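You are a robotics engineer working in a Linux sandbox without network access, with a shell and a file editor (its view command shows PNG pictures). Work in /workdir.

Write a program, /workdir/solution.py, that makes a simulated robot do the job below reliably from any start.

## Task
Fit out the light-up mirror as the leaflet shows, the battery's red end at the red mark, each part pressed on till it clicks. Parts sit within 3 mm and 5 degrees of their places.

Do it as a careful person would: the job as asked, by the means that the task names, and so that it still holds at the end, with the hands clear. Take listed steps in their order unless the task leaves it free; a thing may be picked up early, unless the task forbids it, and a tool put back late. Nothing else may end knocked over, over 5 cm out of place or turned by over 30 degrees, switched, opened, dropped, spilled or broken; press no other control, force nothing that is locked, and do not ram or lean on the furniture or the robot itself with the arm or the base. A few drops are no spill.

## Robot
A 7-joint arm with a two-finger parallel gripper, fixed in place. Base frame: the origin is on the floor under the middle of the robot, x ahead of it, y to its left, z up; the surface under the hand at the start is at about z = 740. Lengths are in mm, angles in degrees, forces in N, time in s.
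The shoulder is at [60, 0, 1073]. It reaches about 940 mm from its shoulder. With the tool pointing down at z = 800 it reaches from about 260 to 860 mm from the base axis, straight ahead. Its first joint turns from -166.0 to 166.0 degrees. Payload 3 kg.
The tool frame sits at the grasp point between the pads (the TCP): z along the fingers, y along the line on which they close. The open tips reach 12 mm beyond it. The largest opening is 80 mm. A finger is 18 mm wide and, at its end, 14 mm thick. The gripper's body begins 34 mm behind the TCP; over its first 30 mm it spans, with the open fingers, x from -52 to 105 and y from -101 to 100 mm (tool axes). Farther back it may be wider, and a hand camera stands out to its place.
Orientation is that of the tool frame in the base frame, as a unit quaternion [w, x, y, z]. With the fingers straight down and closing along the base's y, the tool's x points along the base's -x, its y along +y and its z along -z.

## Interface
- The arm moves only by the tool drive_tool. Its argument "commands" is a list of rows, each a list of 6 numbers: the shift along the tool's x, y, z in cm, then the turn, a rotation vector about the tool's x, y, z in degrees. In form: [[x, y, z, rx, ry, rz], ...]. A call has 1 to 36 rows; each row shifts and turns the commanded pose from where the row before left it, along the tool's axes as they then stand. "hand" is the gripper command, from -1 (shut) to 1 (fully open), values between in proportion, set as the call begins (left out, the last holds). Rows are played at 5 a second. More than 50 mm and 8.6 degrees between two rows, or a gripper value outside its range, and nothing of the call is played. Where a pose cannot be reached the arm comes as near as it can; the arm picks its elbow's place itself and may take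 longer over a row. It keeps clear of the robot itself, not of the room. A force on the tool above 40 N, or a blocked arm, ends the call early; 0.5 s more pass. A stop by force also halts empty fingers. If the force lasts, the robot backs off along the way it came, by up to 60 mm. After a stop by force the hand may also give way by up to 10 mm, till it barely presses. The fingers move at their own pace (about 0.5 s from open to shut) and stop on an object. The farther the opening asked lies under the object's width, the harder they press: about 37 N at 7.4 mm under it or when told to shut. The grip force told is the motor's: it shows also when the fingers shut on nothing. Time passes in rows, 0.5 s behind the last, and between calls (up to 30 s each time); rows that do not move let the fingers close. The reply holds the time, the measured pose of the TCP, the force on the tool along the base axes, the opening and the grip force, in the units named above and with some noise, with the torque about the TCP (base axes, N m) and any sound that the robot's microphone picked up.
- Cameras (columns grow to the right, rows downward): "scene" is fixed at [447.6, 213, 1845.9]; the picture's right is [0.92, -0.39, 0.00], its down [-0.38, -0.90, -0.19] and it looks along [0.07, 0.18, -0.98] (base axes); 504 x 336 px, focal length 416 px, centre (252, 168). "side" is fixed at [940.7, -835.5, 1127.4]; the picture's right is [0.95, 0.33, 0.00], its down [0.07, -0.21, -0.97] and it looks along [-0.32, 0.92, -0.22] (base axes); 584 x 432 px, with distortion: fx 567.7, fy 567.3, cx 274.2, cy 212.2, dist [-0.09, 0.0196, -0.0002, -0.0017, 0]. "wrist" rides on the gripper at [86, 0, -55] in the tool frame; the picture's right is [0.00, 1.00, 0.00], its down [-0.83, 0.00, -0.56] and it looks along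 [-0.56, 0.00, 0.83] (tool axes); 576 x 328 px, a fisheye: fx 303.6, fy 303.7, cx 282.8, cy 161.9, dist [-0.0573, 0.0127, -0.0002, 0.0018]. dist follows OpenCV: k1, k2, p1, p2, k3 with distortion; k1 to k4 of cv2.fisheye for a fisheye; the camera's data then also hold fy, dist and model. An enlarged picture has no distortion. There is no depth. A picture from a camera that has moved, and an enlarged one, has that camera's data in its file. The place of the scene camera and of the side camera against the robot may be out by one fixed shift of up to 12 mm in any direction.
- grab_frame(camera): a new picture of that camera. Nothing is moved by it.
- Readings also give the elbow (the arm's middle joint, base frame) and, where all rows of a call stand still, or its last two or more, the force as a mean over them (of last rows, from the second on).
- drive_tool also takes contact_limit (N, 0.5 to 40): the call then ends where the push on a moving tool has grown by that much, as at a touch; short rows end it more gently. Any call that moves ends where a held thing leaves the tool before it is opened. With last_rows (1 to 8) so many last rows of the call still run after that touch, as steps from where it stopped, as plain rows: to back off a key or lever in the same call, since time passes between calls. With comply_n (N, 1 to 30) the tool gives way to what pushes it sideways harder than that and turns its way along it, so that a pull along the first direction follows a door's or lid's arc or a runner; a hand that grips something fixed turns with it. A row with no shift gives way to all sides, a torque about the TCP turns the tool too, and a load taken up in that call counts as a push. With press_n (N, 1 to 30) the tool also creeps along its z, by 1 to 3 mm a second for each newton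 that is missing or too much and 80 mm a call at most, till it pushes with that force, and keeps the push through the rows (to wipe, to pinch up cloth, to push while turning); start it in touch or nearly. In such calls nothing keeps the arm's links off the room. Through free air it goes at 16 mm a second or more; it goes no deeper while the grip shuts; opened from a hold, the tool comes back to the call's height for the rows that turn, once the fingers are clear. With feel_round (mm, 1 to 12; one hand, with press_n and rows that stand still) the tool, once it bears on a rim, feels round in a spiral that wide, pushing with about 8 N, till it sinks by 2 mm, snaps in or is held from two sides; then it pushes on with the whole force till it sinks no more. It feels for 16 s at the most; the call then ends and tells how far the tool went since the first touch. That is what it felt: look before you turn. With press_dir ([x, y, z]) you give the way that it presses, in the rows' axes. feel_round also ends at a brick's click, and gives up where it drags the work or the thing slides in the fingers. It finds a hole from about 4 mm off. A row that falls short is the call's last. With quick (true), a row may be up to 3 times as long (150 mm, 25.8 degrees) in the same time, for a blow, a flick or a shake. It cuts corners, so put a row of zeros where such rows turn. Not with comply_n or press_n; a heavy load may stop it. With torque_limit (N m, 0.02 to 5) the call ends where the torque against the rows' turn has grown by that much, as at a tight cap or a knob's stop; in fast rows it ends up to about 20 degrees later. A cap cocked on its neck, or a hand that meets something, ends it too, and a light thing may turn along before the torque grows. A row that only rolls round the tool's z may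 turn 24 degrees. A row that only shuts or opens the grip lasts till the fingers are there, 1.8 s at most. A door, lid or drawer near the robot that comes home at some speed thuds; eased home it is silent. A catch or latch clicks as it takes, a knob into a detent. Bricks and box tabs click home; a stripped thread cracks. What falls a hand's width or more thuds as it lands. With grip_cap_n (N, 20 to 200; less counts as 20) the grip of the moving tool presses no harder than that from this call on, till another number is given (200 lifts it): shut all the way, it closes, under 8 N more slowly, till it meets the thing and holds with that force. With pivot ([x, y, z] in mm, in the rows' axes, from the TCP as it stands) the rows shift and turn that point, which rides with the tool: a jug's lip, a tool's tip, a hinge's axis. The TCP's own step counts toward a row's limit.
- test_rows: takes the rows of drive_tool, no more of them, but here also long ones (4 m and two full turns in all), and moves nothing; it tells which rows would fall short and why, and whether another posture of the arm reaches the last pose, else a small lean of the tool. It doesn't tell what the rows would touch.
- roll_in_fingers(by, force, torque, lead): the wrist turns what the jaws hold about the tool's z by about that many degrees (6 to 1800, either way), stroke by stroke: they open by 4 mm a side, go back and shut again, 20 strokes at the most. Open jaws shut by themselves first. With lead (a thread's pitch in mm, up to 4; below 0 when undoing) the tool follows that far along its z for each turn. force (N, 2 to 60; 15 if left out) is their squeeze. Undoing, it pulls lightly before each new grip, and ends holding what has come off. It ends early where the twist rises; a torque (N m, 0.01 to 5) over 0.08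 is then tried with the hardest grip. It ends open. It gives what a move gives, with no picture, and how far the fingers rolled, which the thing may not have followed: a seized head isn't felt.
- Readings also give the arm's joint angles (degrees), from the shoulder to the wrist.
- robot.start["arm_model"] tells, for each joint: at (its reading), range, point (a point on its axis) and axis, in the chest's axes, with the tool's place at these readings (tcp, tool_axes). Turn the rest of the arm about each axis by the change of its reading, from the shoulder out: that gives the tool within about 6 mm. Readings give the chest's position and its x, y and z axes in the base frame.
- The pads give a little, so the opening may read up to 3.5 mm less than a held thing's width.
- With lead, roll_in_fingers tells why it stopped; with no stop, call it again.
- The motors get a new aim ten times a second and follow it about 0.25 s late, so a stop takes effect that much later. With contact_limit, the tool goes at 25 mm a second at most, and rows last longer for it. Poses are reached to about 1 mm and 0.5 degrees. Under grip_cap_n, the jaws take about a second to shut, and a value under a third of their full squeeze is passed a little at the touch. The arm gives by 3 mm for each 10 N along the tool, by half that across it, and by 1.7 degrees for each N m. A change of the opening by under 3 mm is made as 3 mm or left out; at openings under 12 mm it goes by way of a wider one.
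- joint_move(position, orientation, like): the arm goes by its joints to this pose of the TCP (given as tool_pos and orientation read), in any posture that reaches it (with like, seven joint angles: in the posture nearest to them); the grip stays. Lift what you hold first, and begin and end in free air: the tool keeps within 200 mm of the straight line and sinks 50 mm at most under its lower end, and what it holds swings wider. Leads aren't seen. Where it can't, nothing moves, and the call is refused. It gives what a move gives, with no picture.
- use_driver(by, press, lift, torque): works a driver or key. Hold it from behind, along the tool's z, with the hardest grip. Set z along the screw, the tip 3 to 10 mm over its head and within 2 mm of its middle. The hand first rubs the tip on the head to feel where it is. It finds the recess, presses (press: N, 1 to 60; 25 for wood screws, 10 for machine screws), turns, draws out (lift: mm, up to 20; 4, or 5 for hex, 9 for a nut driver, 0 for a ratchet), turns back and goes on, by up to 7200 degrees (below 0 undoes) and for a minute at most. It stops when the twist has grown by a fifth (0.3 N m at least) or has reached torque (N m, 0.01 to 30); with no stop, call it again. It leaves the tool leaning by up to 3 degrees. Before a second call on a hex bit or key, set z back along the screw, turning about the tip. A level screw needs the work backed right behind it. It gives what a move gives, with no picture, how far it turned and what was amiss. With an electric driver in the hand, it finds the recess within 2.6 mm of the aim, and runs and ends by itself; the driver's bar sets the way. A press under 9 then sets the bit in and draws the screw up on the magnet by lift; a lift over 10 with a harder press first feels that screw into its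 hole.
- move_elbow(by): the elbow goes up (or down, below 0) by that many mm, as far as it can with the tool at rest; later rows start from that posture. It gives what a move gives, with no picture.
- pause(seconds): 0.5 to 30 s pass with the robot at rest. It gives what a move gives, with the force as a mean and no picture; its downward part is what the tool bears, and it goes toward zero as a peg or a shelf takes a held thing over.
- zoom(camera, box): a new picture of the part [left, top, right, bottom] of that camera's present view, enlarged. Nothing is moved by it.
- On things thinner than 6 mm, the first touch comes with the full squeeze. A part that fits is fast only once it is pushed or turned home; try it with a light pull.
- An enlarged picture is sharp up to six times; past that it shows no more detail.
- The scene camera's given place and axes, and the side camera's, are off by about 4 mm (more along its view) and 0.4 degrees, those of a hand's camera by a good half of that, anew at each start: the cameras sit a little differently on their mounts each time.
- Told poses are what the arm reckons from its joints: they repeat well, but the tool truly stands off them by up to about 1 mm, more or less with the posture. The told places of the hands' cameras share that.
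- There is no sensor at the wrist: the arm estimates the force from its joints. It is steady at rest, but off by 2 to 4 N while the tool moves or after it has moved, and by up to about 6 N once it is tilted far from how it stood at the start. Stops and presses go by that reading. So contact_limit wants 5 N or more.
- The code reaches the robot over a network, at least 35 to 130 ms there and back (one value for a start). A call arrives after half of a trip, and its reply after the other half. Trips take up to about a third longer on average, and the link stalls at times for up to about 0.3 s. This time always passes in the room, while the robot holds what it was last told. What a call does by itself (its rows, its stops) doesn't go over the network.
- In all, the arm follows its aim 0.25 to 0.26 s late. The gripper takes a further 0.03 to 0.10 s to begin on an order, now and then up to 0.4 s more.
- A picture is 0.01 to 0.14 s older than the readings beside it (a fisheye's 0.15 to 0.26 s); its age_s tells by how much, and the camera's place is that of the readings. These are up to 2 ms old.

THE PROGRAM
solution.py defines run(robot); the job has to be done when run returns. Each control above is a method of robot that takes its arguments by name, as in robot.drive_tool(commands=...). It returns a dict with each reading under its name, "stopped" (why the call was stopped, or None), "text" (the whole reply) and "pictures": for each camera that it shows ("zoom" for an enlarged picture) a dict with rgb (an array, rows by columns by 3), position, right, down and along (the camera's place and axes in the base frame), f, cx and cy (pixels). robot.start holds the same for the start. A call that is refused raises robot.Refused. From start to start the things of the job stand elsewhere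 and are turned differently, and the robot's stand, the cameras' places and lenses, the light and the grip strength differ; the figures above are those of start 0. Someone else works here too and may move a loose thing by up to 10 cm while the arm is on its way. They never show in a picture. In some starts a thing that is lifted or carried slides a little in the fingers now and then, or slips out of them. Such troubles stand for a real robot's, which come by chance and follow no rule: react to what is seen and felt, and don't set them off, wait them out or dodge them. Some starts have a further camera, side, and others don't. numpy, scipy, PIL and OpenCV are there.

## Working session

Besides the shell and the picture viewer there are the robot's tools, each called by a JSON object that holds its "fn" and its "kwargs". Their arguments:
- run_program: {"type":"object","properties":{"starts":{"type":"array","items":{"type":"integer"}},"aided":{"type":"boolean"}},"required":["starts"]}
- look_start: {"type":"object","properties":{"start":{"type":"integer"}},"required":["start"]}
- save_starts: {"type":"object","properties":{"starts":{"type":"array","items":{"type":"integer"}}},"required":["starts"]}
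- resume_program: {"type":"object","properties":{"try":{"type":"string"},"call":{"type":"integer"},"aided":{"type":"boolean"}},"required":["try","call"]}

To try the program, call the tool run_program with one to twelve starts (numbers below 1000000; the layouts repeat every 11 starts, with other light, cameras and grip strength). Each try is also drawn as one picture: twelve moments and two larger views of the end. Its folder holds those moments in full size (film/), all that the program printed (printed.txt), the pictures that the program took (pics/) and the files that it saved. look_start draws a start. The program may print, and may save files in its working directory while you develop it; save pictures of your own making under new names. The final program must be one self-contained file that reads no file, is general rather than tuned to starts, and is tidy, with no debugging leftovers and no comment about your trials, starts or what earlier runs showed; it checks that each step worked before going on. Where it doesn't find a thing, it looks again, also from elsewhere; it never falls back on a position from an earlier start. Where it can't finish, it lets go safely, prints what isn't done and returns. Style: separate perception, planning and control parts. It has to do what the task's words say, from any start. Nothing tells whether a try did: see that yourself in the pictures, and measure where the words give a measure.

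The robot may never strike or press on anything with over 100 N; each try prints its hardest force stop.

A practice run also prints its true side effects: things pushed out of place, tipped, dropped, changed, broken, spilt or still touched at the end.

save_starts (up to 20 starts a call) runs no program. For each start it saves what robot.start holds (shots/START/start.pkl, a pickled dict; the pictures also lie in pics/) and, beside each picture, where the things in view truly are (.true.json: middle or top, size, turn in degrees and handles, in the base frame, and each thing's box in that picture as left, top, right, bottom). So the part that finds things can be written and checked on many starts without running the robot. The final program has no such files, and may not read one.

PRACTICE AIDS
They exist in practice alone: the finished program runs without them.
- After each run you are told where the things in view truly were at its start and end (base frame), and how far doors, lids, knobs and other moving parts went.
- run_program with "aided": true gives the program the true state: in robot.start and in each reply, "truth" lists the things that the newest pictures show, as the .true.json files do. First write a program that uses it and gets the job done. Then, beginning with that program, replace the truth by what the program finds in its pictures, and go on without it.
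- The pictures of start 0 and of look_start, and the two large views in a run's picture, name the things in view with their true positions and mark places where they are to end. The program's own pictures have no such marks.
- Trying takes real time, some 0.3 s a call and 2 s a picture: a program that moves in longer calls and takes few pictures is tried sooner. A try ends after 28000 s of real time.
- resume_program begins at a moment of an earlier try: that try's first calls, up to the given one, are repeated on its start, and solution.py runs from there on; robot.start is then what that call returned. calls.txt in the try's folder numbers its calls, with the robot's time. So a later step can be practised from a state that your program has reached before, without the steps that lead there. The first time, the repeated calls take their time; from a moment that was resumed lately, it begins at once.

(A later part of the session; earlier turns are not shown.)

View /workdir/runs/039_start500/film.png

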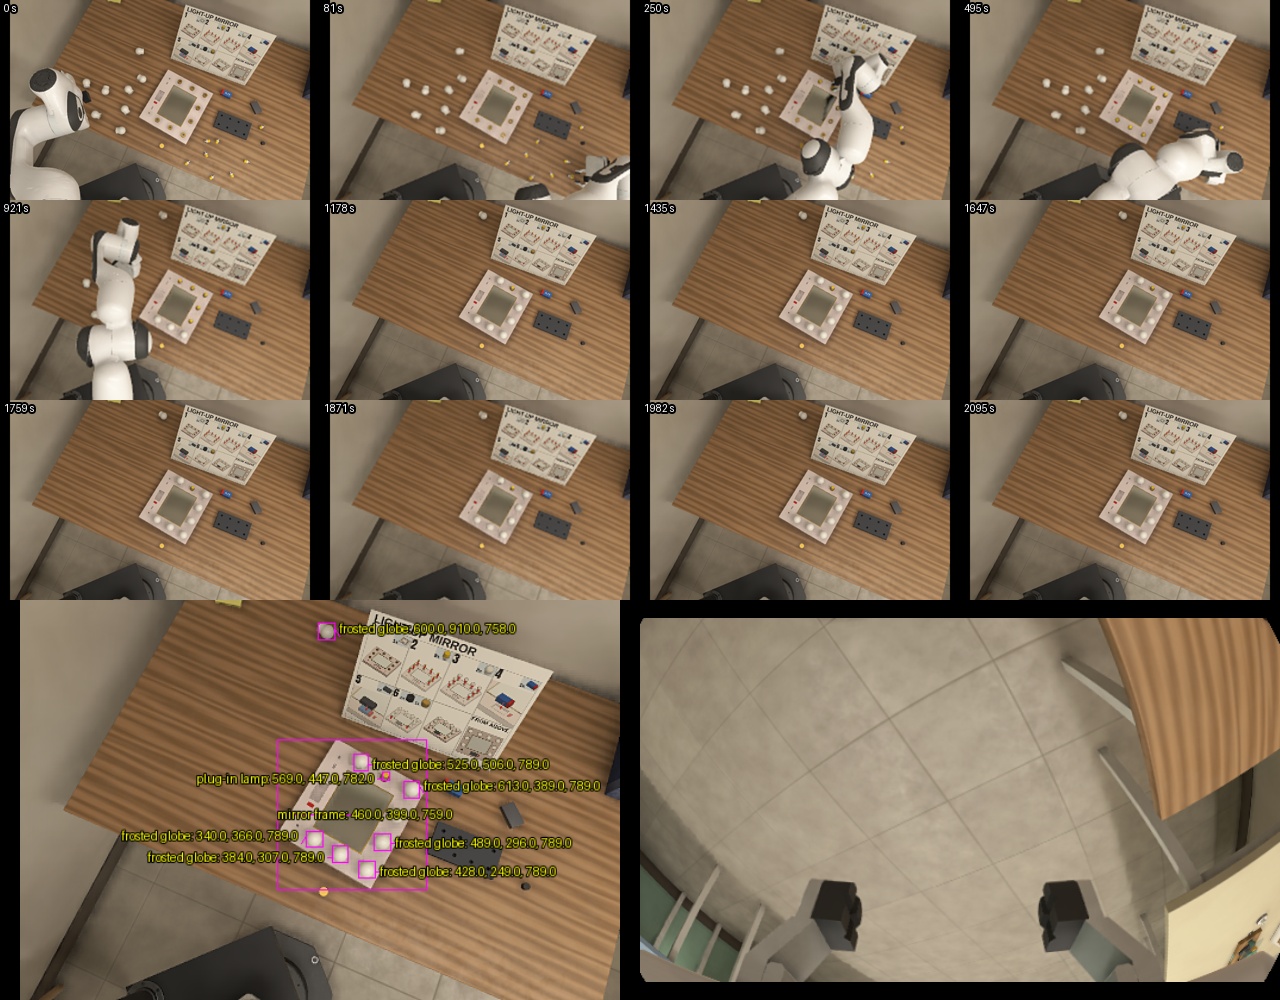

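View /workdir/runs/039_start502/film.png

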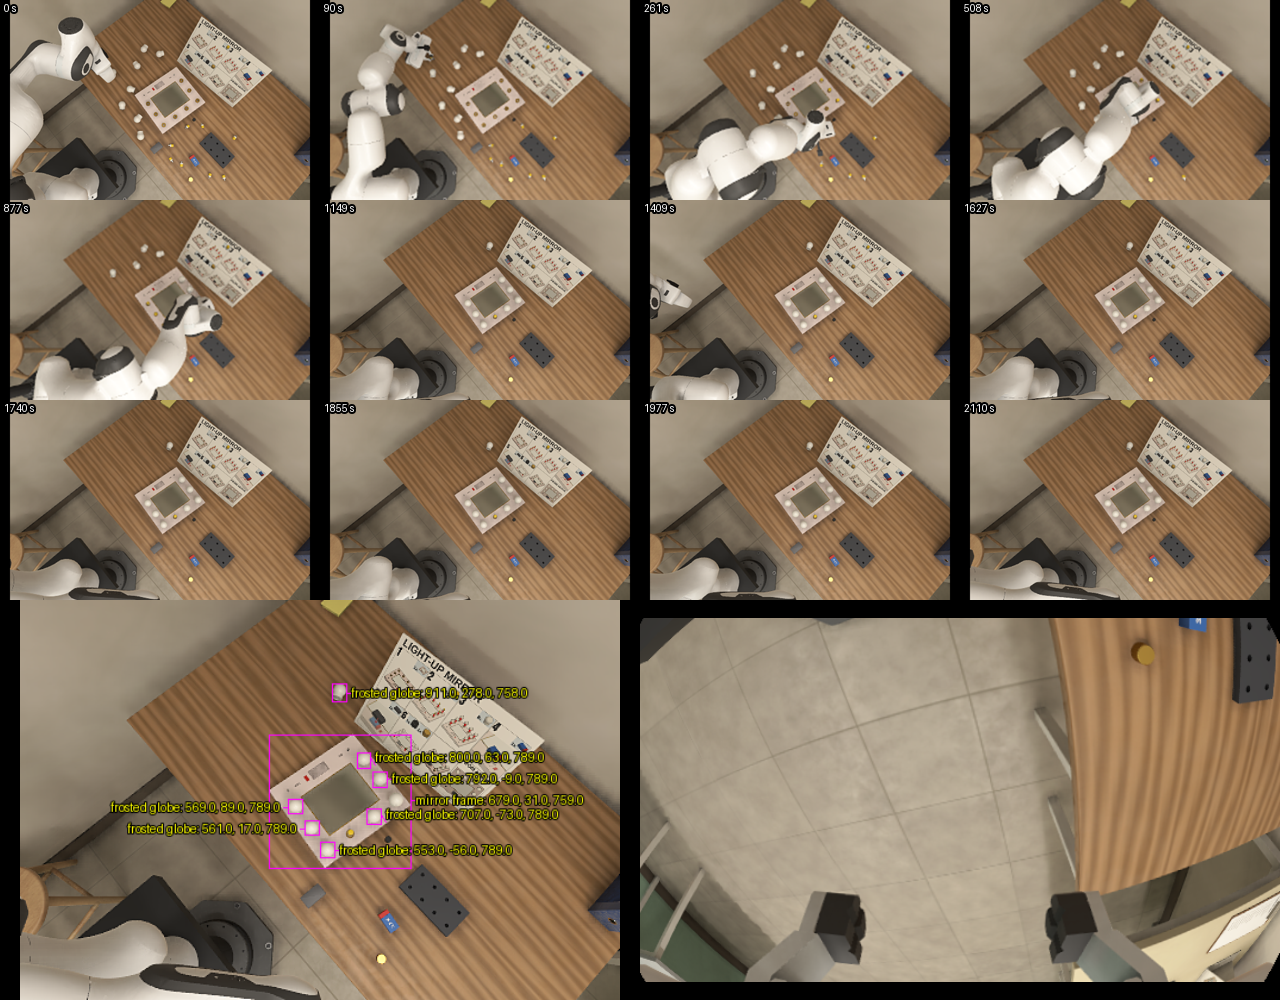

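```bash
cd /workdir && cp -r src dev/src_039 && cp solution.py dev/solution_039.py && ls runs/039_start500 && ls runs/039_start500/pics | wc -l && head -c 1500 runs/039_start500/calls.txt && cat src/60_job.py
```

```text
calls.txt
film
film.png
pics
printed.txt
solution.py
930
1 0.8 s drive_tool
2 5.9 s drive_tool
3 6.0 s grab_frame
4 6.0 s zoom
5 6.1 s zoom
6 6.1 s zoom
7 6.2 s zoom
8 6.2 s zoom
9 6.3 s zoom
10 6.3 s zoom
11 6.4 s zoom
12 6.4 s zoom
13 15.1 s drive_tool
14 19.6 s drive_tool
15 19.7 s zoom
16 22.9 s drive_tool
17 22.9 s zoom
18 26.5 s drive_tool
19 26.6 s zoom
20 30.3 s drive_tool
21 30.3 s zoom
22 34.0 s drive_tool
23 34.0 s zoom
24 44.2 s drive_tool
25 50.4 s drive_tool
26 50.5 s zoom
27 52.6 s drive_tool
28 55.9 s drive_tool
29 58.5 s drive_tool
30 59.8 s drive_tool
31 63.5 s drive_tool
32 66.3 s drive_tool
33 67.7 s drive_tool
34 69.1 s drive_tool
35 70.3 s drive_tool
36 73.8 s drive_tool
37 73.8 s zoom
38 75.3 s drive_tool
39 77.4 s drive_tool
40 78.7 s drive_tool
41 80.1 s drive_tool
42 81.4 s drive_tool
43 84.2 s drive_tool
44 85.7 s drive_tool
45 93.3 s drive_tool
46 93.4 s zoom
47 93.8 s zoom
48 94.8 s drive_tool
49 96.2 s drive_tool
50 97.5 s drive_tool
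51 99.7 s drive_tool
52 105.4 s drive_tool
53 106.2 s drive_tool
54 107.3 s drive_tool
55 108.5 s drive_tool
56 110.7 s drive_tool
57 114.3 s drive_tool
58 114.4 s zoom
59 116.3 s drive_tool
60 118.4 s drive_tool
61 119.7 s drive_tool
62 121.1 s drive_tool
63 122.4 s drive_tool
64 125.8 s drive_tool
65 127.1 s drive_tool
66 135.3 s drive_tool
67 136.6 s drive_tool
68 140.0 s drive_tool
69 141.4 s drive_tool
70 142.9 s drive_tool
71 144.4 s drive_tool
72 148.0 s drive_tool
73 148.1 s zoom
74 149.4 s drive_tool
75 151.0 s drive_tool
76 152.4 s drive_tool
77 153.8 s drive_too# ======================================================================================
# The job
# ======================================================================================


class Job:
    def __init__(self, robot):
        self.arm = Arm(robot)
        self.eyes = Eyes(robot, self.arm)
        self.layout = Layout(find_table(self.eyes.scene))
        self.kinematics = Kinematics(robot.start)
        self.planner = Planner(self.kinematics, self.layout)
        self.calibrated = False
        self.surveyed = False  # whether the frame has been looked for afresh since the last part went on
        self.carrying = None   # the move under way while a part is in the hand
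        self.doubtful = []     # a seat that may hold a part which has not clicked
        self.refuted = []      # sightings that a closer look did not bear out

    def run(self):
        for kind in PARTS:
            while self.layout.empty_seats(kind):
                self.persist(kind)

    def persist(self, kind):
        """Fits one more part of the kind, taking stock after each setback."""
        for attempt in range(8):
            try:
                if attempt or not self.calibrated:
                    self.let_go()
                    self.take_stock()
                return self.fit_one(kind)
            except SETBACKS as setback:
                print(f"{kind.name}: {setback}")
        raise DeadEnd(f"no {kind.name} would go on")

    # Getting about

    def go(self, goal):
        """Moves the tool to the goal, or to a safe height over it, clear of everything known."""
        arm, cloud = self.arm, hand(self.arm.gap)
        if self.carrying:
            hull = self.carrying.part.kind.shape.hull
            cloud = np.vstack([cloud, apply(inverse(self.carrying.grasp.hold), hull[::len(hull) // 100 + 1])])
        goal = self.planner.aloft(goal, cloud)
        path = self.planner.route(arm.tool, arm.posture, goal, cloud, bool(self.carrying))
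        if not self.carrying and (path is None or arm.twisted):
            self.regroup()
            path = self.planner.route(arm.tool, arm.posture, goal, cloud, False)
        if path is not None:
            arm.travel([arm.tool, path[0]], path, [path[-1], goal], pace=35 if self.carrying else 45)
        if np.linalg.norm(arm.tool[:3, 3] - goal[:3, 3]) > 12 or angle_between(arm.tool, goal) > 5:
            self.planner.failed.append(goal)
            raise Setback("the arm did not get there")
        sag = self.kinematics.sag(arm.posture, goal)
        if sag > 40:
            arm.raise_elbow(sag)
        self.check_grip()
        return goal

    def regroup(self):
        """Brings the arm to a plain posture by its joints, well above everything."""
        self.arm.rise(max(0.0, TABLE_TOP + TALL - self.arm.tool[2, 3]))
        with suppress(Setback):
            for tool, posture in self.kinematics.regrouping(self.arm.posture):
                self.arm.take_posture(tool, posture)

    def face(self, target, distance, pitch, yaws=range(0, 360, 20)):
        """Takes the hand's camera to where it faces the target; False if there is no such place."""
        tool = self.planner.vantage(target, distance, self.eyes.mount, pitch, np.array(yaws), self.arm.tool)
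        if tool is not None:
            self.go(tool)
        return tool is not None

    def park(self, elsewhere=False):
        self.go(self.planner.parking(self.eyes.scene.eye, self.arm.tool, self.arm.tool if elsewhere else None))

    def check_grip(self):
        if self.carrying and not self.arm.holding:
            raise Setback("the part slipped out")

    def let_go(self):
        """Lays down what the hand holds, where it was taken from, and lifts the hand clear."""
        if self.carrying and self.arm.holding:
            self.lay_down(replace(self.carrying, put=self.carrying.pick))
        self.carrying = None
        if self.arm.state["grip_force"] > 3:
            self.arm.set_gap(self.arm.gap + RELEASE)
        self.clear_off()

    def clear_off(self):
        """Lifts the empty hand straight up to a safe height."""
        arm = self.arm
        arm.rise(max(self.planner.aloft(arm.tool, hand(arm.gap))[2, 3] - arm.tool[2, 3], 35 * bool(self.doubtful)))

    # Looking

    def survey(self, elsewhere=False):
        """Reads the layout from the scene camera; returns the picture, or None if it shows no frame."""
        self.park(elsewhere)
        whole, large = self.eyes.overview()
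        self.layout.table = find_table(whole)
        arm = [*self.kinematics.links(self.arm.posture), apply(self.arm.tool, hand(80))]
        self.surveyed = read_layout(View(large, self.layout.table, arm), self.layout, self.refuted)
        return large if self.surveyed else None

    def take_stock(self):
        picture = self.survey() or self.survey(elsewhere=True)
        if picture is None:
            raise Setback("the frame is not to be seen")
        if not self.calibrated:
            self.calibrate(picture)

    def calibrate(self, overview):
        """Finds both cameras' errors from pictures of the frame taken all round it."""
        rough, sightings = self.layout.frame, []
        facing = self.kinematics.azimuth(rough.middle) + 180
        self.arm.set_gap(80)
        for swing, pitch, distance in ((-110, 0, 250), (-55, -30, 300), (0, 0, 230), (55, -30, 300), (110, 0, 250)):
            if self.face(rough.middle + DECK / 2 * Z, distance, pitch, facing + swing + np.array([-10, 0, 10])):
                camera = self.eyes.close_up(rough.middle, 400)
                marks = frame_marks(camera, rough, self.eyes.finger_blockers())
                sightings += [(self.arm.tool, camera, *marks)] if marks else []
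        if len(sightings) < 3:
            raise Setback("the frame is not where it was seen")
        error, frame, misfit = solve_mounting(sightings, rough, self.eyes.mount)
        if misfit > 3:
            raise Setback("the pictures of the frame disagree")
        self.eyes.wrist_error, self.layout.frame, self.calibrated = error, frame, True
        self.eyes.scene_error = solve_scene(overview, frame, rough)
        overview.pose = self.eyes.scene_error @ overview.pose
        self.layout.table = apply(self.eyes.scene_error, self.layout.table) * [1, 1, 0] + TABLE_TOP * Z
        read_layout(View(overview, self.layout.table), self.layout, self.refuted)

    def inspect(self, move):
        """Looks at the part from just behind the grasp and returns it as it truly lies."""
        self.arm.set_gap(move.gap + 12)
        self.go(self.planner.looking(move.pick))
        part = self.look_at(move.part)
        if part.kind.telltale and abs(part.pose[2, 2]) < 0.5:
            ends = bearing(part.pose[:3, 2]) + np.array([-25, 0, 25, 155, 180, 205])
            part = self.look_at(part) if self.face(part.middle, 170, 10, ends) else part
        return part

    def look_at(self, part):
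        """Puts right the layout's entry for a loose part by a picture from where the hand is."""
        camera = self.eyes.close_up(part.middle, 55 + part.kind.size.max())
        seen, quality = examine(camera, part, self.eyes.finger_blockers())
        self.layout.loose.remove(part)
        if quality < 0.5:
            self.refuted.append(part)
            raise Refuted("the part is not where it was seen")
        self.layout.loose.append(seen)
        return seen

    def sightings(self, kind):
        """Loose parts of the kind: those known, those that new surveys show, those that the hand's camera finds."""
        yield self.layout.lying(kind)
        for elsewhere in (False, True):
            self.survey(elsewhere)
            yield self.layout.lying(kind)
        for spot in self.planner.lookouts():
            self.arm.set_gap(80)
            if self.face(spot, 330, -30):
                view = View(self.eyes.close_up(spot, 500), self.layout.table, self.eyes.finger_blockers())
                parts = [part for part in sight_parts(view, self.layout, self.refuted) if part.kind is kind]
                self.layout.forget(parts)
                self.layout.loose += parts
                yield parts

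    def sight_frame(self, near, blockers):
        """The frame's pose, as exact as it can be had round a point on it."""
        camera = self.eyes.close_up(near, 400)
        frame, quality = track_frame(camera, self.layout, near, [*self.eyes.finger_blockers(), *blockers])
        if quality < (0.42 if self.surveyed else 0.65):
            raise Setback("the frame is not where it was")
        if quality > 0.55 and np.linalg.norm(apply(frame @ inverse(self.layout.frame.pose), near) - near) > 2.5:
            self.layout.frame = Thing(FRAME, flat(*frame[:2, 3], TABLE_TOP, yaw_of(frame)))
        return frame

    def stands_in(self, kind, seat):
        """Whether the hand's camera shows a part of the kind standing in the seat, home or not."""
        part = self.layout.seated(kind, seat)
        if not self.face(part.middle, 170, 0):
            return False
        part = Thing(kind, self.sight_frame(part.middle, [part.hull]) @ shift(*seat))
        camera = self.eyes.close_up(part.middle, 55 + kind.size.max())
        offset, quality = seat_offset(camera, part, self.eyes.finger_blockers())
        return quality > 0.7 and np.linalg.norm(offset[:2]) < 3 and offset[2] > -3

    # Handling parts

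    def fit_one(self, kind):
        if self.press_stray(kind, self.doubtful):
            return
        seat = self.planner.next_seat(kind)
        move = self.first_move(kind, seat)
        if move is None:
            if self.press_stray(kind, self.layout.empty_seats(kind)):
                return
            raise Setback("none that can be taken is to be seen")
        for _ in range(6):
            self.pick(move)
            if move.seat:
                return self.fit(move)
            move = self.confirmed_move([self.lay_down(move)], seat)
        raise Setback("no good grasp came of laying it down")

    def first_move(self, kind, seat):
        """Searches ever more widely until a close look bears out a part; None if none does."""
        for parts in filter(None, self.sightings(kind)):
            try:
                return self.confirmed_move(parts, seat)
            except Refuted as reason:
                print(f"{kind.name}: {reason}")
        return None

    def confirmed_move(self, parts, seat):
        """The next move, planned anew on a close look at its part until the two agree."""
        looked = None
        for _ in range(4):
            move = self.planner.next_move(parts, seat)
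            if move is None:
                self.refuted += parts
                break
            if looked and np.linalg.norm(move.part.middle - looked.part.middle) < 10:
                return move
            looked, parts = move, [self.inspect(move)]
        raise Refuted("no way to take it was found")

    def pick(self, move):
        arm = self.arm
        arm.set_gap(move.gap)
        arm.settle(self.go(move.pick))
        if arm.lower(move.pick, 8, 5) > 2.5:
            self.planner.failed.append(move.pick)
            raise Setback("the hand met something on its way down")
        hold = squared(move.grasp.hold @ inverse(move.pick) @ arm.tool, move.grasp.hold)
        arm.set_gap(0)
        if not arm.closed_on(move.grasp):
            arm.set_gap(move.gap)
            raise Setback("the fingers did not close on the part")
        move.put, move.grasp = move.put @ inverse(move.grasp.hold) @ hold, replace(move.grasp, hold=hold)
        self.carrying = move
        self.layout.loose.remove(move.part)

    def lay_down(self, move):
        """Sets the part down at the move's end and returns it."""
        self.go(move.put)
        for limit in (7, 9, 12):
            if self.arm.lower(move.put, limit, 5) < 5:
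                break
        self.check_grip()
        part = self.held().settled(floor_under(self.held().middle, [self.layout.frame]))
        self.arm.set_gap(move.gap)
        self.carrying = None
        self.layout.loose.append(part)
        self.clear_off()
        return part

    def held(self):
        """The part in the hand."""
        return Thing(self.carrying.part.kind, self.arm.tool @ inverse(self.carrying.grasp.hold))

    def fit(self, move):
        """Carries the part to its seat and presses it on till it clicks."""
        arm, clicks, self.doubtful = self.arm, self.arm.clicks, [move.seat]
        for nudge in (0, 0, 1.3, -1.3):
            height = self.insert(move, nudge)
            if arm.clicks > clicks or height < 3:
                break
            self.check_grip()
        else:
            raise Setback("it did not go into its seat")
        if arm.clicks == clicks and arm.holding:
            self.sight_frame(self.held().middle, [self.held().hull])
        if arm.clicks > clicks:
            self.record(move.part.kind, move.seat)
        self.carrying = None
        arm.rise(max(0.0, 0.2 * arm.load - 1))
        arm.set_gap(move.grasp.width + RELEASE)
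        self.clear_off()
        if arm.clicks == clicks:
            raise Setback("no click was heard")

    def line_up(self, move):
        """Brings the part over its seat; returns the tool's pose that seats it, as the pictures have it."""
        kind, arm = move.part.kind, self.arm
        for _ in range(3):
            place = inverse(self.layout.frame.pose) @ move.put @ inverse(move.grasp.hold)
            self.go(raised(move.put, kind.entry + 12))
            held = self.held()
            frame = self.sight_frame(self.layout.seated(kind, move.seat).middle, [held.hull])
            seen, quality = track_held(self.eyes.close_up(held.middle, 45 + kind.size.max()), held, arm.tool, arm.gap)
            if quality < 0.45:
                break
            if np.abs(Thing(kind, seen).hull - held.hull).max() < 2.5 and angle_between(seen, held.pose) < 4:
                move.put = self.layout.frame.pose @ place @ move.grasp.hold
                return frame @ place @ inverse(seen) @ arm.tool
            move.grasp = replace(move.grasp, hold=squared(inverse(seen) @ arm.tool, move.grasp.hold))
            cost, move.put = self.planner.seating(kind, move.seat, move.grasp, Terrain(self.layout))
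            if cost == np.inf:
                break
        raise Setback("the part has shifted in the fingers")

    def insert(self, move, nudge):
        """Presses the held part into its seat, aiming so far to the camera's side; returns the height left.

        The full push comes only once the part has entered the seat.
        """
        arm, goal = self.arm, self.line_up(move)
        goal = shift(*nudge * heading(yaw_of(goal))) @ goal
        mouth = raised(goal, move.part.kind.entry + 4)
        if arm.lower(mouth, 8, 5) > 3 and arm.state["stopped"]:
            raise Setback("the hand met something on its way down")
        arm.settle(mouth)
        if arm.lower(raised(goal, -1), 7, 2) > 4:
            arm.push(15, 1)
        if arm.tool[2, 3] - goal[2, 3] > 6:
            arm.rub(20)
            arm.lower(raised(goal, -1), 12, 1)
        if arm.tool[2, 3] - goal[2, 3] < 7:
            arm.push(31, 0.7)
        return arm.tool[2, 3] - goal[2, 3]

    def press_stray(self, kind, seats):
        """Presses home a part that has come to stand in one of the seats; False if there is none."""
        for seat in seats:
            self.arm.set_gap(60)
            if self.stands_in(kind, seat):
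                self.poke(kind, seat)
                return True
        self.doubtful = []
        return False

    def poke(self, kind, seat):
        """Presses a part that stands in its seat home with the shut fingertips."""
        arm, part, clicks = self.arm, self.layout.seated(kind, seat), self.arm.clicks
        self.layout.forget([part])
        goal = self.planner.poking(part)
        self.layout.loose.append(Thing(kind, raised(part.pose, kind.entry)))
        self.go(raised(goal, kind.entry + 12))
        self.layout.loose.pop()
        arm.set_gap(0)
        arm.lower(raised(goal, -2), 7, 3)
        arm.push(34, 0.7)
        height = arm.tool[2, 3] - goal[2, 3]
        arm.rise(20)
        if arm.clicks == clicks and abs(height) > 2.5:
            raise Setback("it does not press home")
        self.record(kind, seat)

    def record(self, kind, seat):
        self.layout.fitted.append((kind, seat))
        self.doubtful, self.surveyed = [], False

    def report(self):
        for kind in PARTS:
            if self.layout.empty_seats(kind):
                print(f"Not done: {len(self.layout.empty_seats(kind))} x {kind.name}.")


def run(robot):
    job = Job(robot)
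    for step in (job.run, job.let_go, job.park):
        try:
            step()
        except (DeadEnd, *SETBACKS) as reason:
            print(f"Stopped: {reason}.")
    job.report()
```

```bash
cd /workdir && cat src/41_kinematics.py src/42_planner.py
```

```text
# ======================================================================================
# Planning
# ======================================================================================


class Kinematics:
    """The arm's model; every method works on a batch of postures or poses."""

    def __init__(self, start):
        model, axes = start["arm_model"], np.array(start["chest axes"])
        chest = np.array(start["chest position"])
        self.zero, self.limits = np.radians(model["at"]), np.radians(model["range"])
        self.points = chest + np.array(model["point"]) @ axes
        self.axes = unit(np.array(model["axis"]) @ axes)
        tool_axes = Rotation.from_matrix((np.array(model["tool_axes"]) @ axes).T).as_matrix()
        self.tool = pose(tool_axes, chest + np.array(model["tcp"]) @ axes)
        self.skew = np.array([np.cross(np.eye(3), axis) for axis in self.axes])
        self.shoulder = self.points[0]

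    def azimuth(self, points):
        return bearing(points - self.shoulder)

    def radius(self, points):
        return np.linalg.norm((points - self.shoulder)[..., :2], axis=-1)

    def forward(self, q):
        """The tool's axes and place, and a point on each joint's axis with its direction."""
        R, t = np.tile(np.eye(3), (len(q), 1, 1)), np.zeros((len(q), 3))
        points, axes = np.empty((2, len(q), 7, 3))
        for j, K in enumerate(self.skew):
            points[:, j], axes[:, j] = R @ self.points[j] + t, R @ self.axes[j]
            change = (q[:, j] - self.zero[j])[:, None, None]
            R = R @ (np.eye(3) + np.sin(change) * K + (1 - np.cos(change)) * (K @ K))
            t = points[:, j] - R @ self.points[j]
        return R @ self.tool[:3, :3], R @ self.tool[:3, 3] + t, points, axes

    def refine(self, poses, q, steps):
        """Postures for the poses, from the guesses q, and whether they reach them."""
        low, high = self.limits.T
        for step in range(steps):
            R, p, points, axes = self.forward(q)
            twist = Rotation.from_matrix(poses[:, :3, :3] @ R.transpose(0, 2, 1)).as_rotvec()
            error = np.hstack([(poses[:, :3, 3] - p) / 300, twist])[..., None]
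            Jt = np.concatenate([np.cross(axes, p[:, None] - points) / 300, axes], 2)
            J = Jt.transpose(0, 2, 1)
            drift = -2 * ((2 * q - low - high) / (high - low)) ** 5
            drift[:, 2] -= 0.6 * q[:, 2]
            drift = drift[..., None] * (0.15 if step < steps - 6 else 0)
            dq = (Jt @ np.linalg.solve(J @ Jt + 5e-4 * np.eye(6), error - J @ drift) + drift)[..., 0]
            dq /= np.maximum(1, np.abs(dq).max(1, keepdims=True) / 0.35)
            q = np.clip(q + dq, low + 0.08, high - 0.08)
        return q, np.linalg.norm(error[..., 0], axis=1) < 0.004

    def strain(self, q):
        """How awkward postures are: near a limit, swivelled, or with a straight wrist or elbow."""
        room = np.degrees(np.minimum(q - self.limits[:, 0], self.limits[:, 1] - q))
        near = (np.clip(1 - room / 30, 0, 1) ** 2).sum(1)
        straight = np.clip(1 - np.degrees(q[:, [3, 5]]) / [45, 35], 0, None) ** 2
        return 4 * near + 3 * straight.sum(1) + 0.5 * q[:, 2] ** 2 + 0.25 * q[:, 4] ** 2

    def solve(self, poses):
        """The easiest posture for each pose and its strain, which is infinite out of reach."""
        poses = np.asarray(poses)
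        azimuth = self.azimuth(poses[:, :3, 3] - 200 * poses[:, :3, 2])
        roll = wrap(azimuth + 225 - yaw_of(poses)) - 45
        guess = np.tile([0, 0.3, 0, 1.9, 0, 1.0, 0], (len(poses), 1))
        guess[:, 0], guess[:, 6] = np.radians(azimuth), np.radians(roll)
        q, reached = self.refine(poses, guess, 30)
        return q, np.where(reached, self.strain(q), np.inf)

    def sag(self, q, tool):
        """How much lower the elbow is than in the easiest posture for the tool's pose."""
        elbows = self.forward(np.array([self.solve([tool])[0][0], q]))[2][:, 3]
        return elbows[0, 2] - elbows[1, 2]

    def regrouping(self, q):
        """Tool poses and postures that lead from a tangled posture to a plain one, high over the table.

        The upper arm leans a little and so can swing the elbow round.
        """
        base, _, twist, *_, roll = np.degrees(q)
        postures = np.radians([[base, -15, twist, 115 - abs(twist) / 6, 0, 85, roll],
                               [np.clip(wrap(base + twist), -120, 120), -15, 0, 115, 0, 80, -45]])
        return zip(map(pose, *self.forward(postures)[:2]), postures)

    def spheres(self, q):
        """Centres and radii of spheres that cover the arm from the upper arm to the flange."""
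        R, tcp, points, axes = self.forward(q)
        shoulder, elbow, wrist, side = points[:, 1], points[:, 3], points[:, 4], axes[:, 5]
        balls = [((shoulder + points[:, 2]) / 2, 95), (elbow, 120), (0.65 * elbow + 0.35 * wrist, 85),
                 (0.3 * elbow + 0.7 * wrist + 75 * side, 50), (wrist + 72 * side, 60),
                 (wrist - 12 * side, 60), (tcp - 240 * R[..., 2], 55), (tcp - 185 * R[..., 2], 52)]
        return np.stack([centre for centre, _ in balls], 1), np.array([r for _, r in balls], float)

    def links(self, q):
        """Convex clouds of points round the arm's links in one posture."""
        centres, radii = self.spheres(q[None])
        balls = centres[0][:, None] + 1.15 * radii[:, None, None] * unit(lattice(*[[-1, -0.4, 0.4, 1]] * 3))
        return [np.vstack(pair) for pair in zip(balls, balls[1:])]


RELEASE = 7         # how much wider than a part the fingers open to let it go
EASY_RADIUS = 520   # how far from the shoulder the hand turns most freely


class Terrain:
    """The height of whatever stands on the table, on a grid."""

    CELL = 2.0

    def __init__(self, layout, without=None):
        things = [layout.rack, layout.leaflet, *layout.loose, *(layout.seated(*entry) for entry in layout.fitted)]
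        if layout.leaflet:
            ridge = shift(*apply(layout.leaflet.pose, Y * LEAFLET.size[1] / 2))
            things.append(Thing(LEAFLET, ridge @ turn(Z, 180) @ inverse(ridge) @ layout.leaflet.pose))
        frame = [layout.frame.solid, *((shape, layout.frame.pose @ T) for shape, T in FITTINGS)] if layout.frame else []
        points = np.vstack([layout.table[:1], layout.clutter, *(apply(T, shape.points) for shape, T in frame), *(
            apply(thing.pose, thing.kind.shape.points) + 2 * Z for thing in things if thing and thing is not without)])
        self.corner = points[:, :2].min(0) - 80
        self.count = ((np.ptp(points[:, :2], axis=0) + 160) / self.CELL).astype(int)
        heights = np.full(self.count, TABLE_TOP, np.float32)
        np.maximum.at(heights, self.cells(points), points[:, 2].astype(np.float32))
        self.maps = {0: heights}

    def cells(self, points):
        cells = ((points[..., :2] - self.corner) / self.CELL).astype(int).clip(0, self.count - 1)
        return cells[..., 0], cells[..., 1]

    def under(self, points, margin):
        """The greatest height within the margin of each point."""
        if margin not in self.maps:
            reach = int(margin / self.CELL)
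            form = cv2.MORPH_ELLIPSE if 1 < reach < 10 else cv2.MORPH_RECT
            self.maps[margin] = cv2.dilate(self.maps[0], cv2.getStructuringElement(form, (2 * reach + 1,) * 2))
        return self.maps[margin][self.cells(points)]

    def clearance(self, poses, cloud, margin, floor=TABLE_TOP):
        """How far the cloud could sink at each pose before it touches anything."""
        gaps = []
        for batch in np.array_split(poses, len(poses) // 100 + 1):
            points = cloud @ batch[:, :3, :3].transpose(0, 2, 1) + batch[:, None, :3, 3]
            gaps.append((points[..., 2] - np.maximum(self.under(points, margin), floor)).min(1))
        return np.concatenate(gaps)


@dataclass(eq=False)
class Grasp:
    hold: np.ndarray   # the tool's pose in the part's axes
    width: float       # the part's width once it sits squarely between the pads
    span: float        # its extent between the fingers as they come down
    cost: float


@dataclass(eq=False)
class Move:
    """Taking a part and either fitting it or, with no seat, laying it down for a better grasp."""
    cost: float
    part: Thing
    grasp: Grasp
    gap: float
    pick: np.ndarray
    put: np.ndarray = None
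    seat: tuple = None


def off_the_floor(tool, gap):
    """The pose, raised just enough for the hand to clear z = 0."""
    return raised(tool, max(0.0, 1.2 - apply(tool, hand(gap))[:, 2].min()))


def squared(hold, planned):
    """A hold once the pads have centred the part and turned it flat against themselves."""
    offset = inverse(planned) @ hold
    return planned @ screw([offset[0, 3], 0, offset[2, 3], 0, np.degrees(np.arcsin(offset[0, 2])), 0])


def grasps(kind, rest, height, yaw_step=90, rolls=(0,), offsets=(0,)):
    """Grasps at a height on the part's z, or end to end at its middle, for one way of lying.

    A pad that faces a globe's mouth can wedge in it, so such grasps are set lower and left till last.
    """
    lying, found = kind.rests[rest], []
    yaws = range(0, 360, 180 if Thing(kind, lying).stands_round else yaw_step)
    pitches = 0, -15, 15, -30, 30, -42, -50 if kind is LAMP else -54
    for yaw, pitch, roll, offset in lattice(yaws, pitches, rolls, offsets):
        closing = np.abs(heading(yaw + 90) @ lying[:3, :3])
        endwise = closing[2] > 0.7
        on_mouth = endwise and kind is GLOBE
        tool = tool_pose(apply(lying, kind.middle if endwise else Z * height) - 4.5 * on_mouth * Z, yaw, pitch, roll)
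        tool = tool @ shift(offset, 0, -PAD_CENTRE)
        width, points = kind.size[closing > 0.4].min(), apply(inverse(tool) @ lying, kind.shape.points[::3])
        span = max(width, 2 * np.abs(points[np.abs(points[:, 0]) < 11, 1]).max())
        cost = abs(pitch) / (5 if kind in (BUTTON, KNOB) else 40) + abs(roll) / 4 + abs(offset) / 3
        cost += 12 * (1 - closing.max()) + 2 * endwise + 0.6 * (closing[0] > 0.7) + 30 * on_mouth * (closing[2] - 0.65)
        if span < 72:
            found.append(Grasp(inverse(lying) @ off_the_floor(tool, span + 7), width, round(span), cost))
    return found


@cache
def fitting_grasps(kind, rest):
    """The grasps that leave the hand upright enough to press the part on."""
    return [grasp for grasp in grasps(kind, rest, kind.grip)
            if abs(grasp.hold[2, 1]) < 0.05 and -31 < pitch_of(grasp.hold) < 41]


@cache
def carrying_grasps(kind, rest, tier):
    """Grasps for moving a part elsewhere: square ones, skewed ones, or also rolled and off-centre."""
    return grasps(kind, rest, kind.waist, *[(), (15,), (15, (0, -12, 12), (0, -4, 4))][tier])


def layings(kind, grasp):
    """The ways of lying in which a part so held can be put down, each with the tool's pose for it."""
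    tools = [(rest, lying @ turn(Z, spin) @ grasp.hold)
             for rest, lying in enumerate(kind.rests) for spin in ((0, 180) if kind.round else (0,))]
    return [(rest, tool) for rest, tool in tools if abs(tool[2, 1]) < 0.3 and -56 < pitch_of(tool) < 41]


@cache
def righting_grasps(kind, rest):
    """The grasps with which a part can be put down nearer to upright than it lay."""
    return [grasp for grasp in carrying_grasps(kind, rest, 0)
            if any(kind.rests[other][2, 2] > kind.rests[rest][2, 2] + 0.5 for other, _ in layings(kind, grasp))]


def by_way_of(middle, ends, share):
    """A value that goes from one end to the other, and keeps to the middle one for half of the way."""
    return np.interp(share, [0, 0.25, 0.75, 1], [ends[0], middle, middle, ends[1]])


class Planner:
    """Chooses grasps, seats and routes that keep the hand clear and the arm at ease."""

    def __init__(self, kinematics, layout):
        self.kinematics, self.layout = kinematics, layout
        self.failed = []   # tool poses that the arm failed to get to

    def rate(self, poses, gap, terrain):
        """The cost of having the tool at each pose; infinite where it can't be."""
        poses = np.asarray(poses)
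        cost = np.full(len(poses), np.inf)
        free = terrain.clearance(poses, hand(gap), 2) > 0.3
        if not free.any():
            return cost
        poses, tips = poses[free], np.vstack(fingers(gap))
        q, strain = self.kinematics.solve(poses)
        cost[free] = strain + self.arm_risk(q, terrain)
        for tool in self.failed:
            cost[free] += 4 * (np.linalg.norm(poses[:, :2, 3] - tool[:2, 3], axis=1) < 50) * (
                np.linalg.norm(poses[:, :3, :3] - tool[:3, :3], axis=(1, 2)) < 0.3)
        for margin, weight in ((4, 1.5), (8, 0.7), (16, 0.3)):
            cost[free] += weight * (terrain.clearance(poses, tips, margin) < 0.3)
            cost[free] += 2 * weight * (1 - terrain.clearance(poses, GRIPPER_BODY, margin) / 5).clip(0, 1)
        return cost

    def arm_risk(self, q, terrain):
        """Infinite where the arm would come down on something, or the wrist on the robot's stand."""
        centres, radii = self.kinematics.spheres(q)
        low = (centres[..., 2] - radii < terrain.under(centres, 60))[:, 1:].any(1)
        near = (self.kinematics.radius(centres) - radii)[:, 4:].min(1)
        return np.where(low | (near < 140), np.inf, 3 * (1 - (near - 140) / 60).clip(0, 1))

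    def picks(self, part, choices, terrain):
        """The moves that take the part where it lies by one of the grasps, the best first."""
        spins, moves = part.kind.spins if part.stands_round else [0], []
        for span in {grasp.span for grasp in choices}:
            group = [grasp for grasp in choices if grasp.span == span]
            poses = np.array([[part.pose @ turn(Z, spin) @ grasp.hold for spin in spins] for grasp in group])
            for spare, penalty in ((13, 0), (6, 0.8)):
                costs = self.rate(poses.reshape(-1, 4, 4), span + spare, terrain).reshape(len(group), -1) + penalty
                moves += [Move(grasp.cost + row.min(), part, grasp, span + spare, tools[row.argmin()])
                          for grasp, row, tools in zip(group, costs, poses) if row.min() < np.inf]
        return sorted(moves, key=lambda move: move.cost)

    def seating(self, kind, seat, grasp, terrain):
        """The cost and the tool's pose of the best way to fit a part held by this grasp."""
        poses = [self.layout.seated(kind, seat).pose @ turn(Z, spin) @ grasp.hold for spin in kind.spins]
        costs = self.rate(poses, grasp.width + RELEASE, terrain)
        return costs.min(), poses[costs.argmin()]

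    def next_seat(self, kind):
        """The empty seat that is the hardest to get at, so that other parts don't block it."""
        terrain = Terrain(self.layout)
        costs = {seat: min(self.seating(kind, seat, grasp, terrain)[0] for grasp in fitting_grasps(kind, 0))
                 for seat in self.layout.empty_seats(kind)}
        return max(costs, key=lambda seat: costs[seat] if costs[seat] < np.inf else -1)

    def next_move(self, parts, seat):
        """A move towards filling the seat, with the part nearest to the frame that is easy to take."""
        kind, moves = parts[0].kind, []
        for part in sorted(parts, key=lambda part: np.linalg.norm(part.middle - self.layout.frame.middle)):
            terrain = Terrain(self.layout, part)
            seatings = [{grasp: self.seating(kind, seat, grasp, terrain) for grasp in fitting_grasps(kind, rest)}
                        for rest in range(len(kind.rests))]
            ease, options = min(cost for options in seatings for cost, _ in options.values()), seatings[part.rest]
            for move in self.picks(part, options, terrain):
                cost, put = options[move.grasp]
                moves.append(replace(move, cost=move.cost + cost, put=put, seat=seat))
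            for tier, bearable in enumerate((4, 5, 8)):
                if all(move.cost > ease + bearable for move in moves):
                    picks = self.picks(part, carrying_grasps(kind, part.rest, tier), terrain)[:8]
                    picks += self.picks(part, righting_grasps(kind, part.rest), terrain)[:4 * (tier == 1)]
                    moves += self.relayings(picks, seatings, terrain)
            if any(move.cost < ease + 6 for move in moves):
                break
        return min((move for move in moves if move.cost < np.inf), key=lambda move: move.cost, default=None)

    def free_spots(self, terrain):
        """Bare places well inside the table and within easy reach, each turned in every way."""
        spots = lattice(*[np.arange(-900, 901, 50)] * 2, [TABLE_TOP])
        radius, inset = self.kinematics.radius(spots), self.layout.inset(spots)
        spots = spots[(radius > 330) & (radius < 720) & (inset > 90) & (terrain.under(spots, 44) == TABLE_TOP)]
        spots = spots[np.argsort(np.linalg.norm(spots - self.layout.frame.middle, axis=1))[:40]]
        return np.array([flat(*spot, yaw) for spot in spots for yaw in range(0, 360, 30)]).reshape(-1, 4, 4)

    def onward(self, kind, rest, options, spots, terrain):
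        """The cost of going on with a part laid at each spot: of fitting it, or else of righting it further."""
        plans = [(cost + grasp.cost, grasp) for grasp, (cost, _) in options.items() if cost < np.inf]
        if not plans:
            tilt = 1 - kind.rests[rest][2, 2]
            plans = [(30 * tilt + grasp.cost / 10, grasp) for grasp in righting_grasps(kind, rest)]
        return np.min([np.full(len(spots), np.inf), *(
            cost + self.rate(spots @ kind.rests[rest] @ grasp.hold, grasp.span + 13, terrain)
            for cost, grasp in sorted(plans, key=lambda plan: plan[0])[:2])], 0)

    def relayings(self, picks, seatings, terrain):
        """Moves that lay a part down where, and in such a way that, it can be taken for fitting."""
        spots, onward, moves = self.free_spots(terrain), {}, []
        for move in picks if len(spots) else ():
            kind = move.part.kind
            for rest, tool in layings(kind, move.grasp):
                if rest not in onward:
                    onward[rest] = self.onward(kind, rest, seatings[rest], spots, terrain)
                best = np.argsort(onward[rest])[:40]
                poses = spots[best] @ raised(off_the_floor(tool, move.gap), 0.3)
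                costs = onward[rest][best] + self.rate(poses, move.gap, terrain) + 1 + (rest != move.part.rest)
                costs += np.linalg.norm(spots[best, :3, 3] - move.part.middle, axis=1) / 600
                moves.append(replace(move, cost=move.cost + costs.min(), put=poses[costs.argmin()]))
        return moves

    def travel_height(self, poses, cloud, terrain):
        """The least height of the tool at which the cloud passes safely over everything."""
        floor = max([TABLE_TOP + GLOBE.size[1], *(self.layout.seated(*entry).hull[:, 2].max()
                                                   for entry in self.layout.fitted)])
        return poses[:, 2, 3] + 12 - terrain.clearance(poses, cloud, 24, floor)

    def aloft(self, tool, cloud):
        """The pose, raised if need be to a safe height."""
        return raised(tool, max(0, self.travel_height(tool[None], cloud, Terrain(self.layout))[0] - tool[2, 3]))

    def paths(self, start, goal):
        """Ways between two poses: straight or round the robot, turning either way and sooner or later."""
        f, ends = np.linspace(0, 1, 25), np.array([start, goal])
        places, yaws, pitches, rolls = ends[:, :3, 3], yaw_of(ends), pitch_of(ends), roll_of(ends)
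        azimuths, radii = self.kinematics.azimuth(places), self.kinematics.radius(places)
        swings = [swing for swing in wrap(yaws[1] - yaws[0]) + np.array([0, -360, 360]) if abs(swing) < 420]
        early, late, paths = (2 * f).clip(0, 1), (2 * f - 1).clip(0, 1), []
        for moved, turned in ((f, f), (early, late), (late, early)):
            straight = places[0] + np.outer(moved, places[1] - places[0])
            outward = heading(np.interp(moved, [0, 1], azimuths))
            curves = [np.c_[(self.kinematics.shoulder + radius[:, None] * outward)[:, :2], straight[:, 2]]
                      for radius in (np.interp(moved, [0, 1], radii), by_way_of(EASY_RADIUS, radii, f))]
            tilts = np.interp(turned, [0, 1], pitches), by_way_of(0, pitches, turned)
            paths += [tool_pose(line, yaws[0] + turned * swing, tilt, np.interp(turned, [0, 1], rolls))
                      for line in (straight, *curves) for swing in swings for tilt in tilts]
        return np.array(paths)

    def route(self, start, posture, goal, cloud, laden):
        """The poses of the best way across, at a safe height; None if the arm can follow none."""
        paths, terrain = self.paths(start, goal), Terrain(self.layout)
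        for path in paths:
            path[:, 2, 3] = np.maximum(path[:, 2, 3], self.travel_height(path, cloud[::2], terrain).max())
        q, worst = np.tile(posture, (len(paths), 1)), np.zeros(len(paths))
        for step in range(paths.shape[1]):
            q, reached = self.kinematics.refine(paths[:, step], q, 8 if 0 < step < 20 else 16)
            strain = np.where(reached, self.kinematics.strain(q), np.inf)
            worst = np.maximum(worst, strain + (self.arm_risk(q, terrain) if step else 0))
        length = np.linalg.norm(np.diff(paths[..., :3, :] * [300, 300, 300, 1], axis=1), axis=(2, 3)).sum(1)
        costs = 0.5 * worst + strain + length / 1000 + paths[:, :, 2, 3].max(1) / 200
        costs += laden * (1 - self.layout.inset(paths[:, :, :3, 3]).min(1) / 40).clip(0, 3)
        return paths[costs.argmin()] if costs.min() < np.inf else None

    def vantage(self, target, distance, mount, pitch, yaws, now):
        """The easiest pose, of those with these yaws, from which the hand's camera faces the target."""
        poses = []
        for yaw in yaws:
            tool = tool_pose(target, yaw, pitch)
            camera = tool @ mount
            poses.append(shift(*target - distance * camera[:3, 2] - camera[:3, 3]) @ tool)
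        terrain, poses = Terrain(self.layout), np.array(poses)
        lifts = (self.travel_height(poses, hand(80), terrain) - poses[:, 2, 3]).clip(0)
        poses[:, 2, 3] += lifts
        costs = self.rate(poses, 80, terrain) + lifts / 30 + np.abs(wrap(yaws - yaw_of(now))) / 400
        return poses[costs.argmin()] if costs.min() < np.inf else None

    def looking(self, pick):
        """A pose short of a grasp from which the hand's camera sees the part, as far back as is easy."""
        poses = [raised(pick @ shift(0, 0, -back), 15 + (45 - back) / 2) for back in (45, 22, 0)]
        return poses[np.argmin(self.kinematics.solve(poses)[1] + [0, 1.5, 3])]

    def poking(self, part):
        """The easiest pose that has the shut fingertips on top of the part."""
        top = np.r_[part.middle[:2], part.hull[:, 2].max() + FINGER[:, 2].max()]
        poses = [tool_pose(top, yaw) for yaw in range(0, 360, 15)]
        return poses[self.rate(poses, 0, Terrain(self.layout)).argmin()]

    def lookouts(self):
        """Places spread over the part of the table that the arm can reach, from side to side."""
        spots = lattice(*[np.arange(-880, 881, 220)] * 2, [TABLE_TOP])
        radius = self.kinematics.radius(spots)
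        spots = spots[(radius > 250) & (radius < 860) & (self.layout.inset(spots) > -40)]
        return spots[np.argsort(self.kinematics.azimuth(spots))]

    def parking(self, eye, tool, avoid=None):
        """A pose beside the table at which the arm hides little of it, if need be away from another."""
        kinematics, table = self.kinematics, self.layout.table[::12]
        table = table[kinematics.radius(table) < 900]
        azimuths, now = np.arange(-100.0, 101, 10), kinematics.azimuth(tool[:3, 3])
        poses = np.array([tool_pose([*(kinematics.shoulder + 400 * heading(a))[:2], 1020], a + 135) for a in azimuths])
        centres, radii = kinematics.spheres(kinematics.solve(poses)[0])
        centres, radii = np.hstack([centres, poses[:, None, :3, 3] + 60 * Z]), np.r_[radii, 115]
        off_ray = np.linalg.norm(np.cross((centres - eye)[:, :, None], unit(table - eye)), axis=-1)
        costs = (off_ray < radii[:, None] + 20).any(1).mean(1) + 2e-4 * np.abs(azimuths - now)
        if avoid is not None:
            costs += np.abs(azimuths - kinematics.azimuth(avoid[:3, 3])) < 70
        return poses[costs.argmin()]
```

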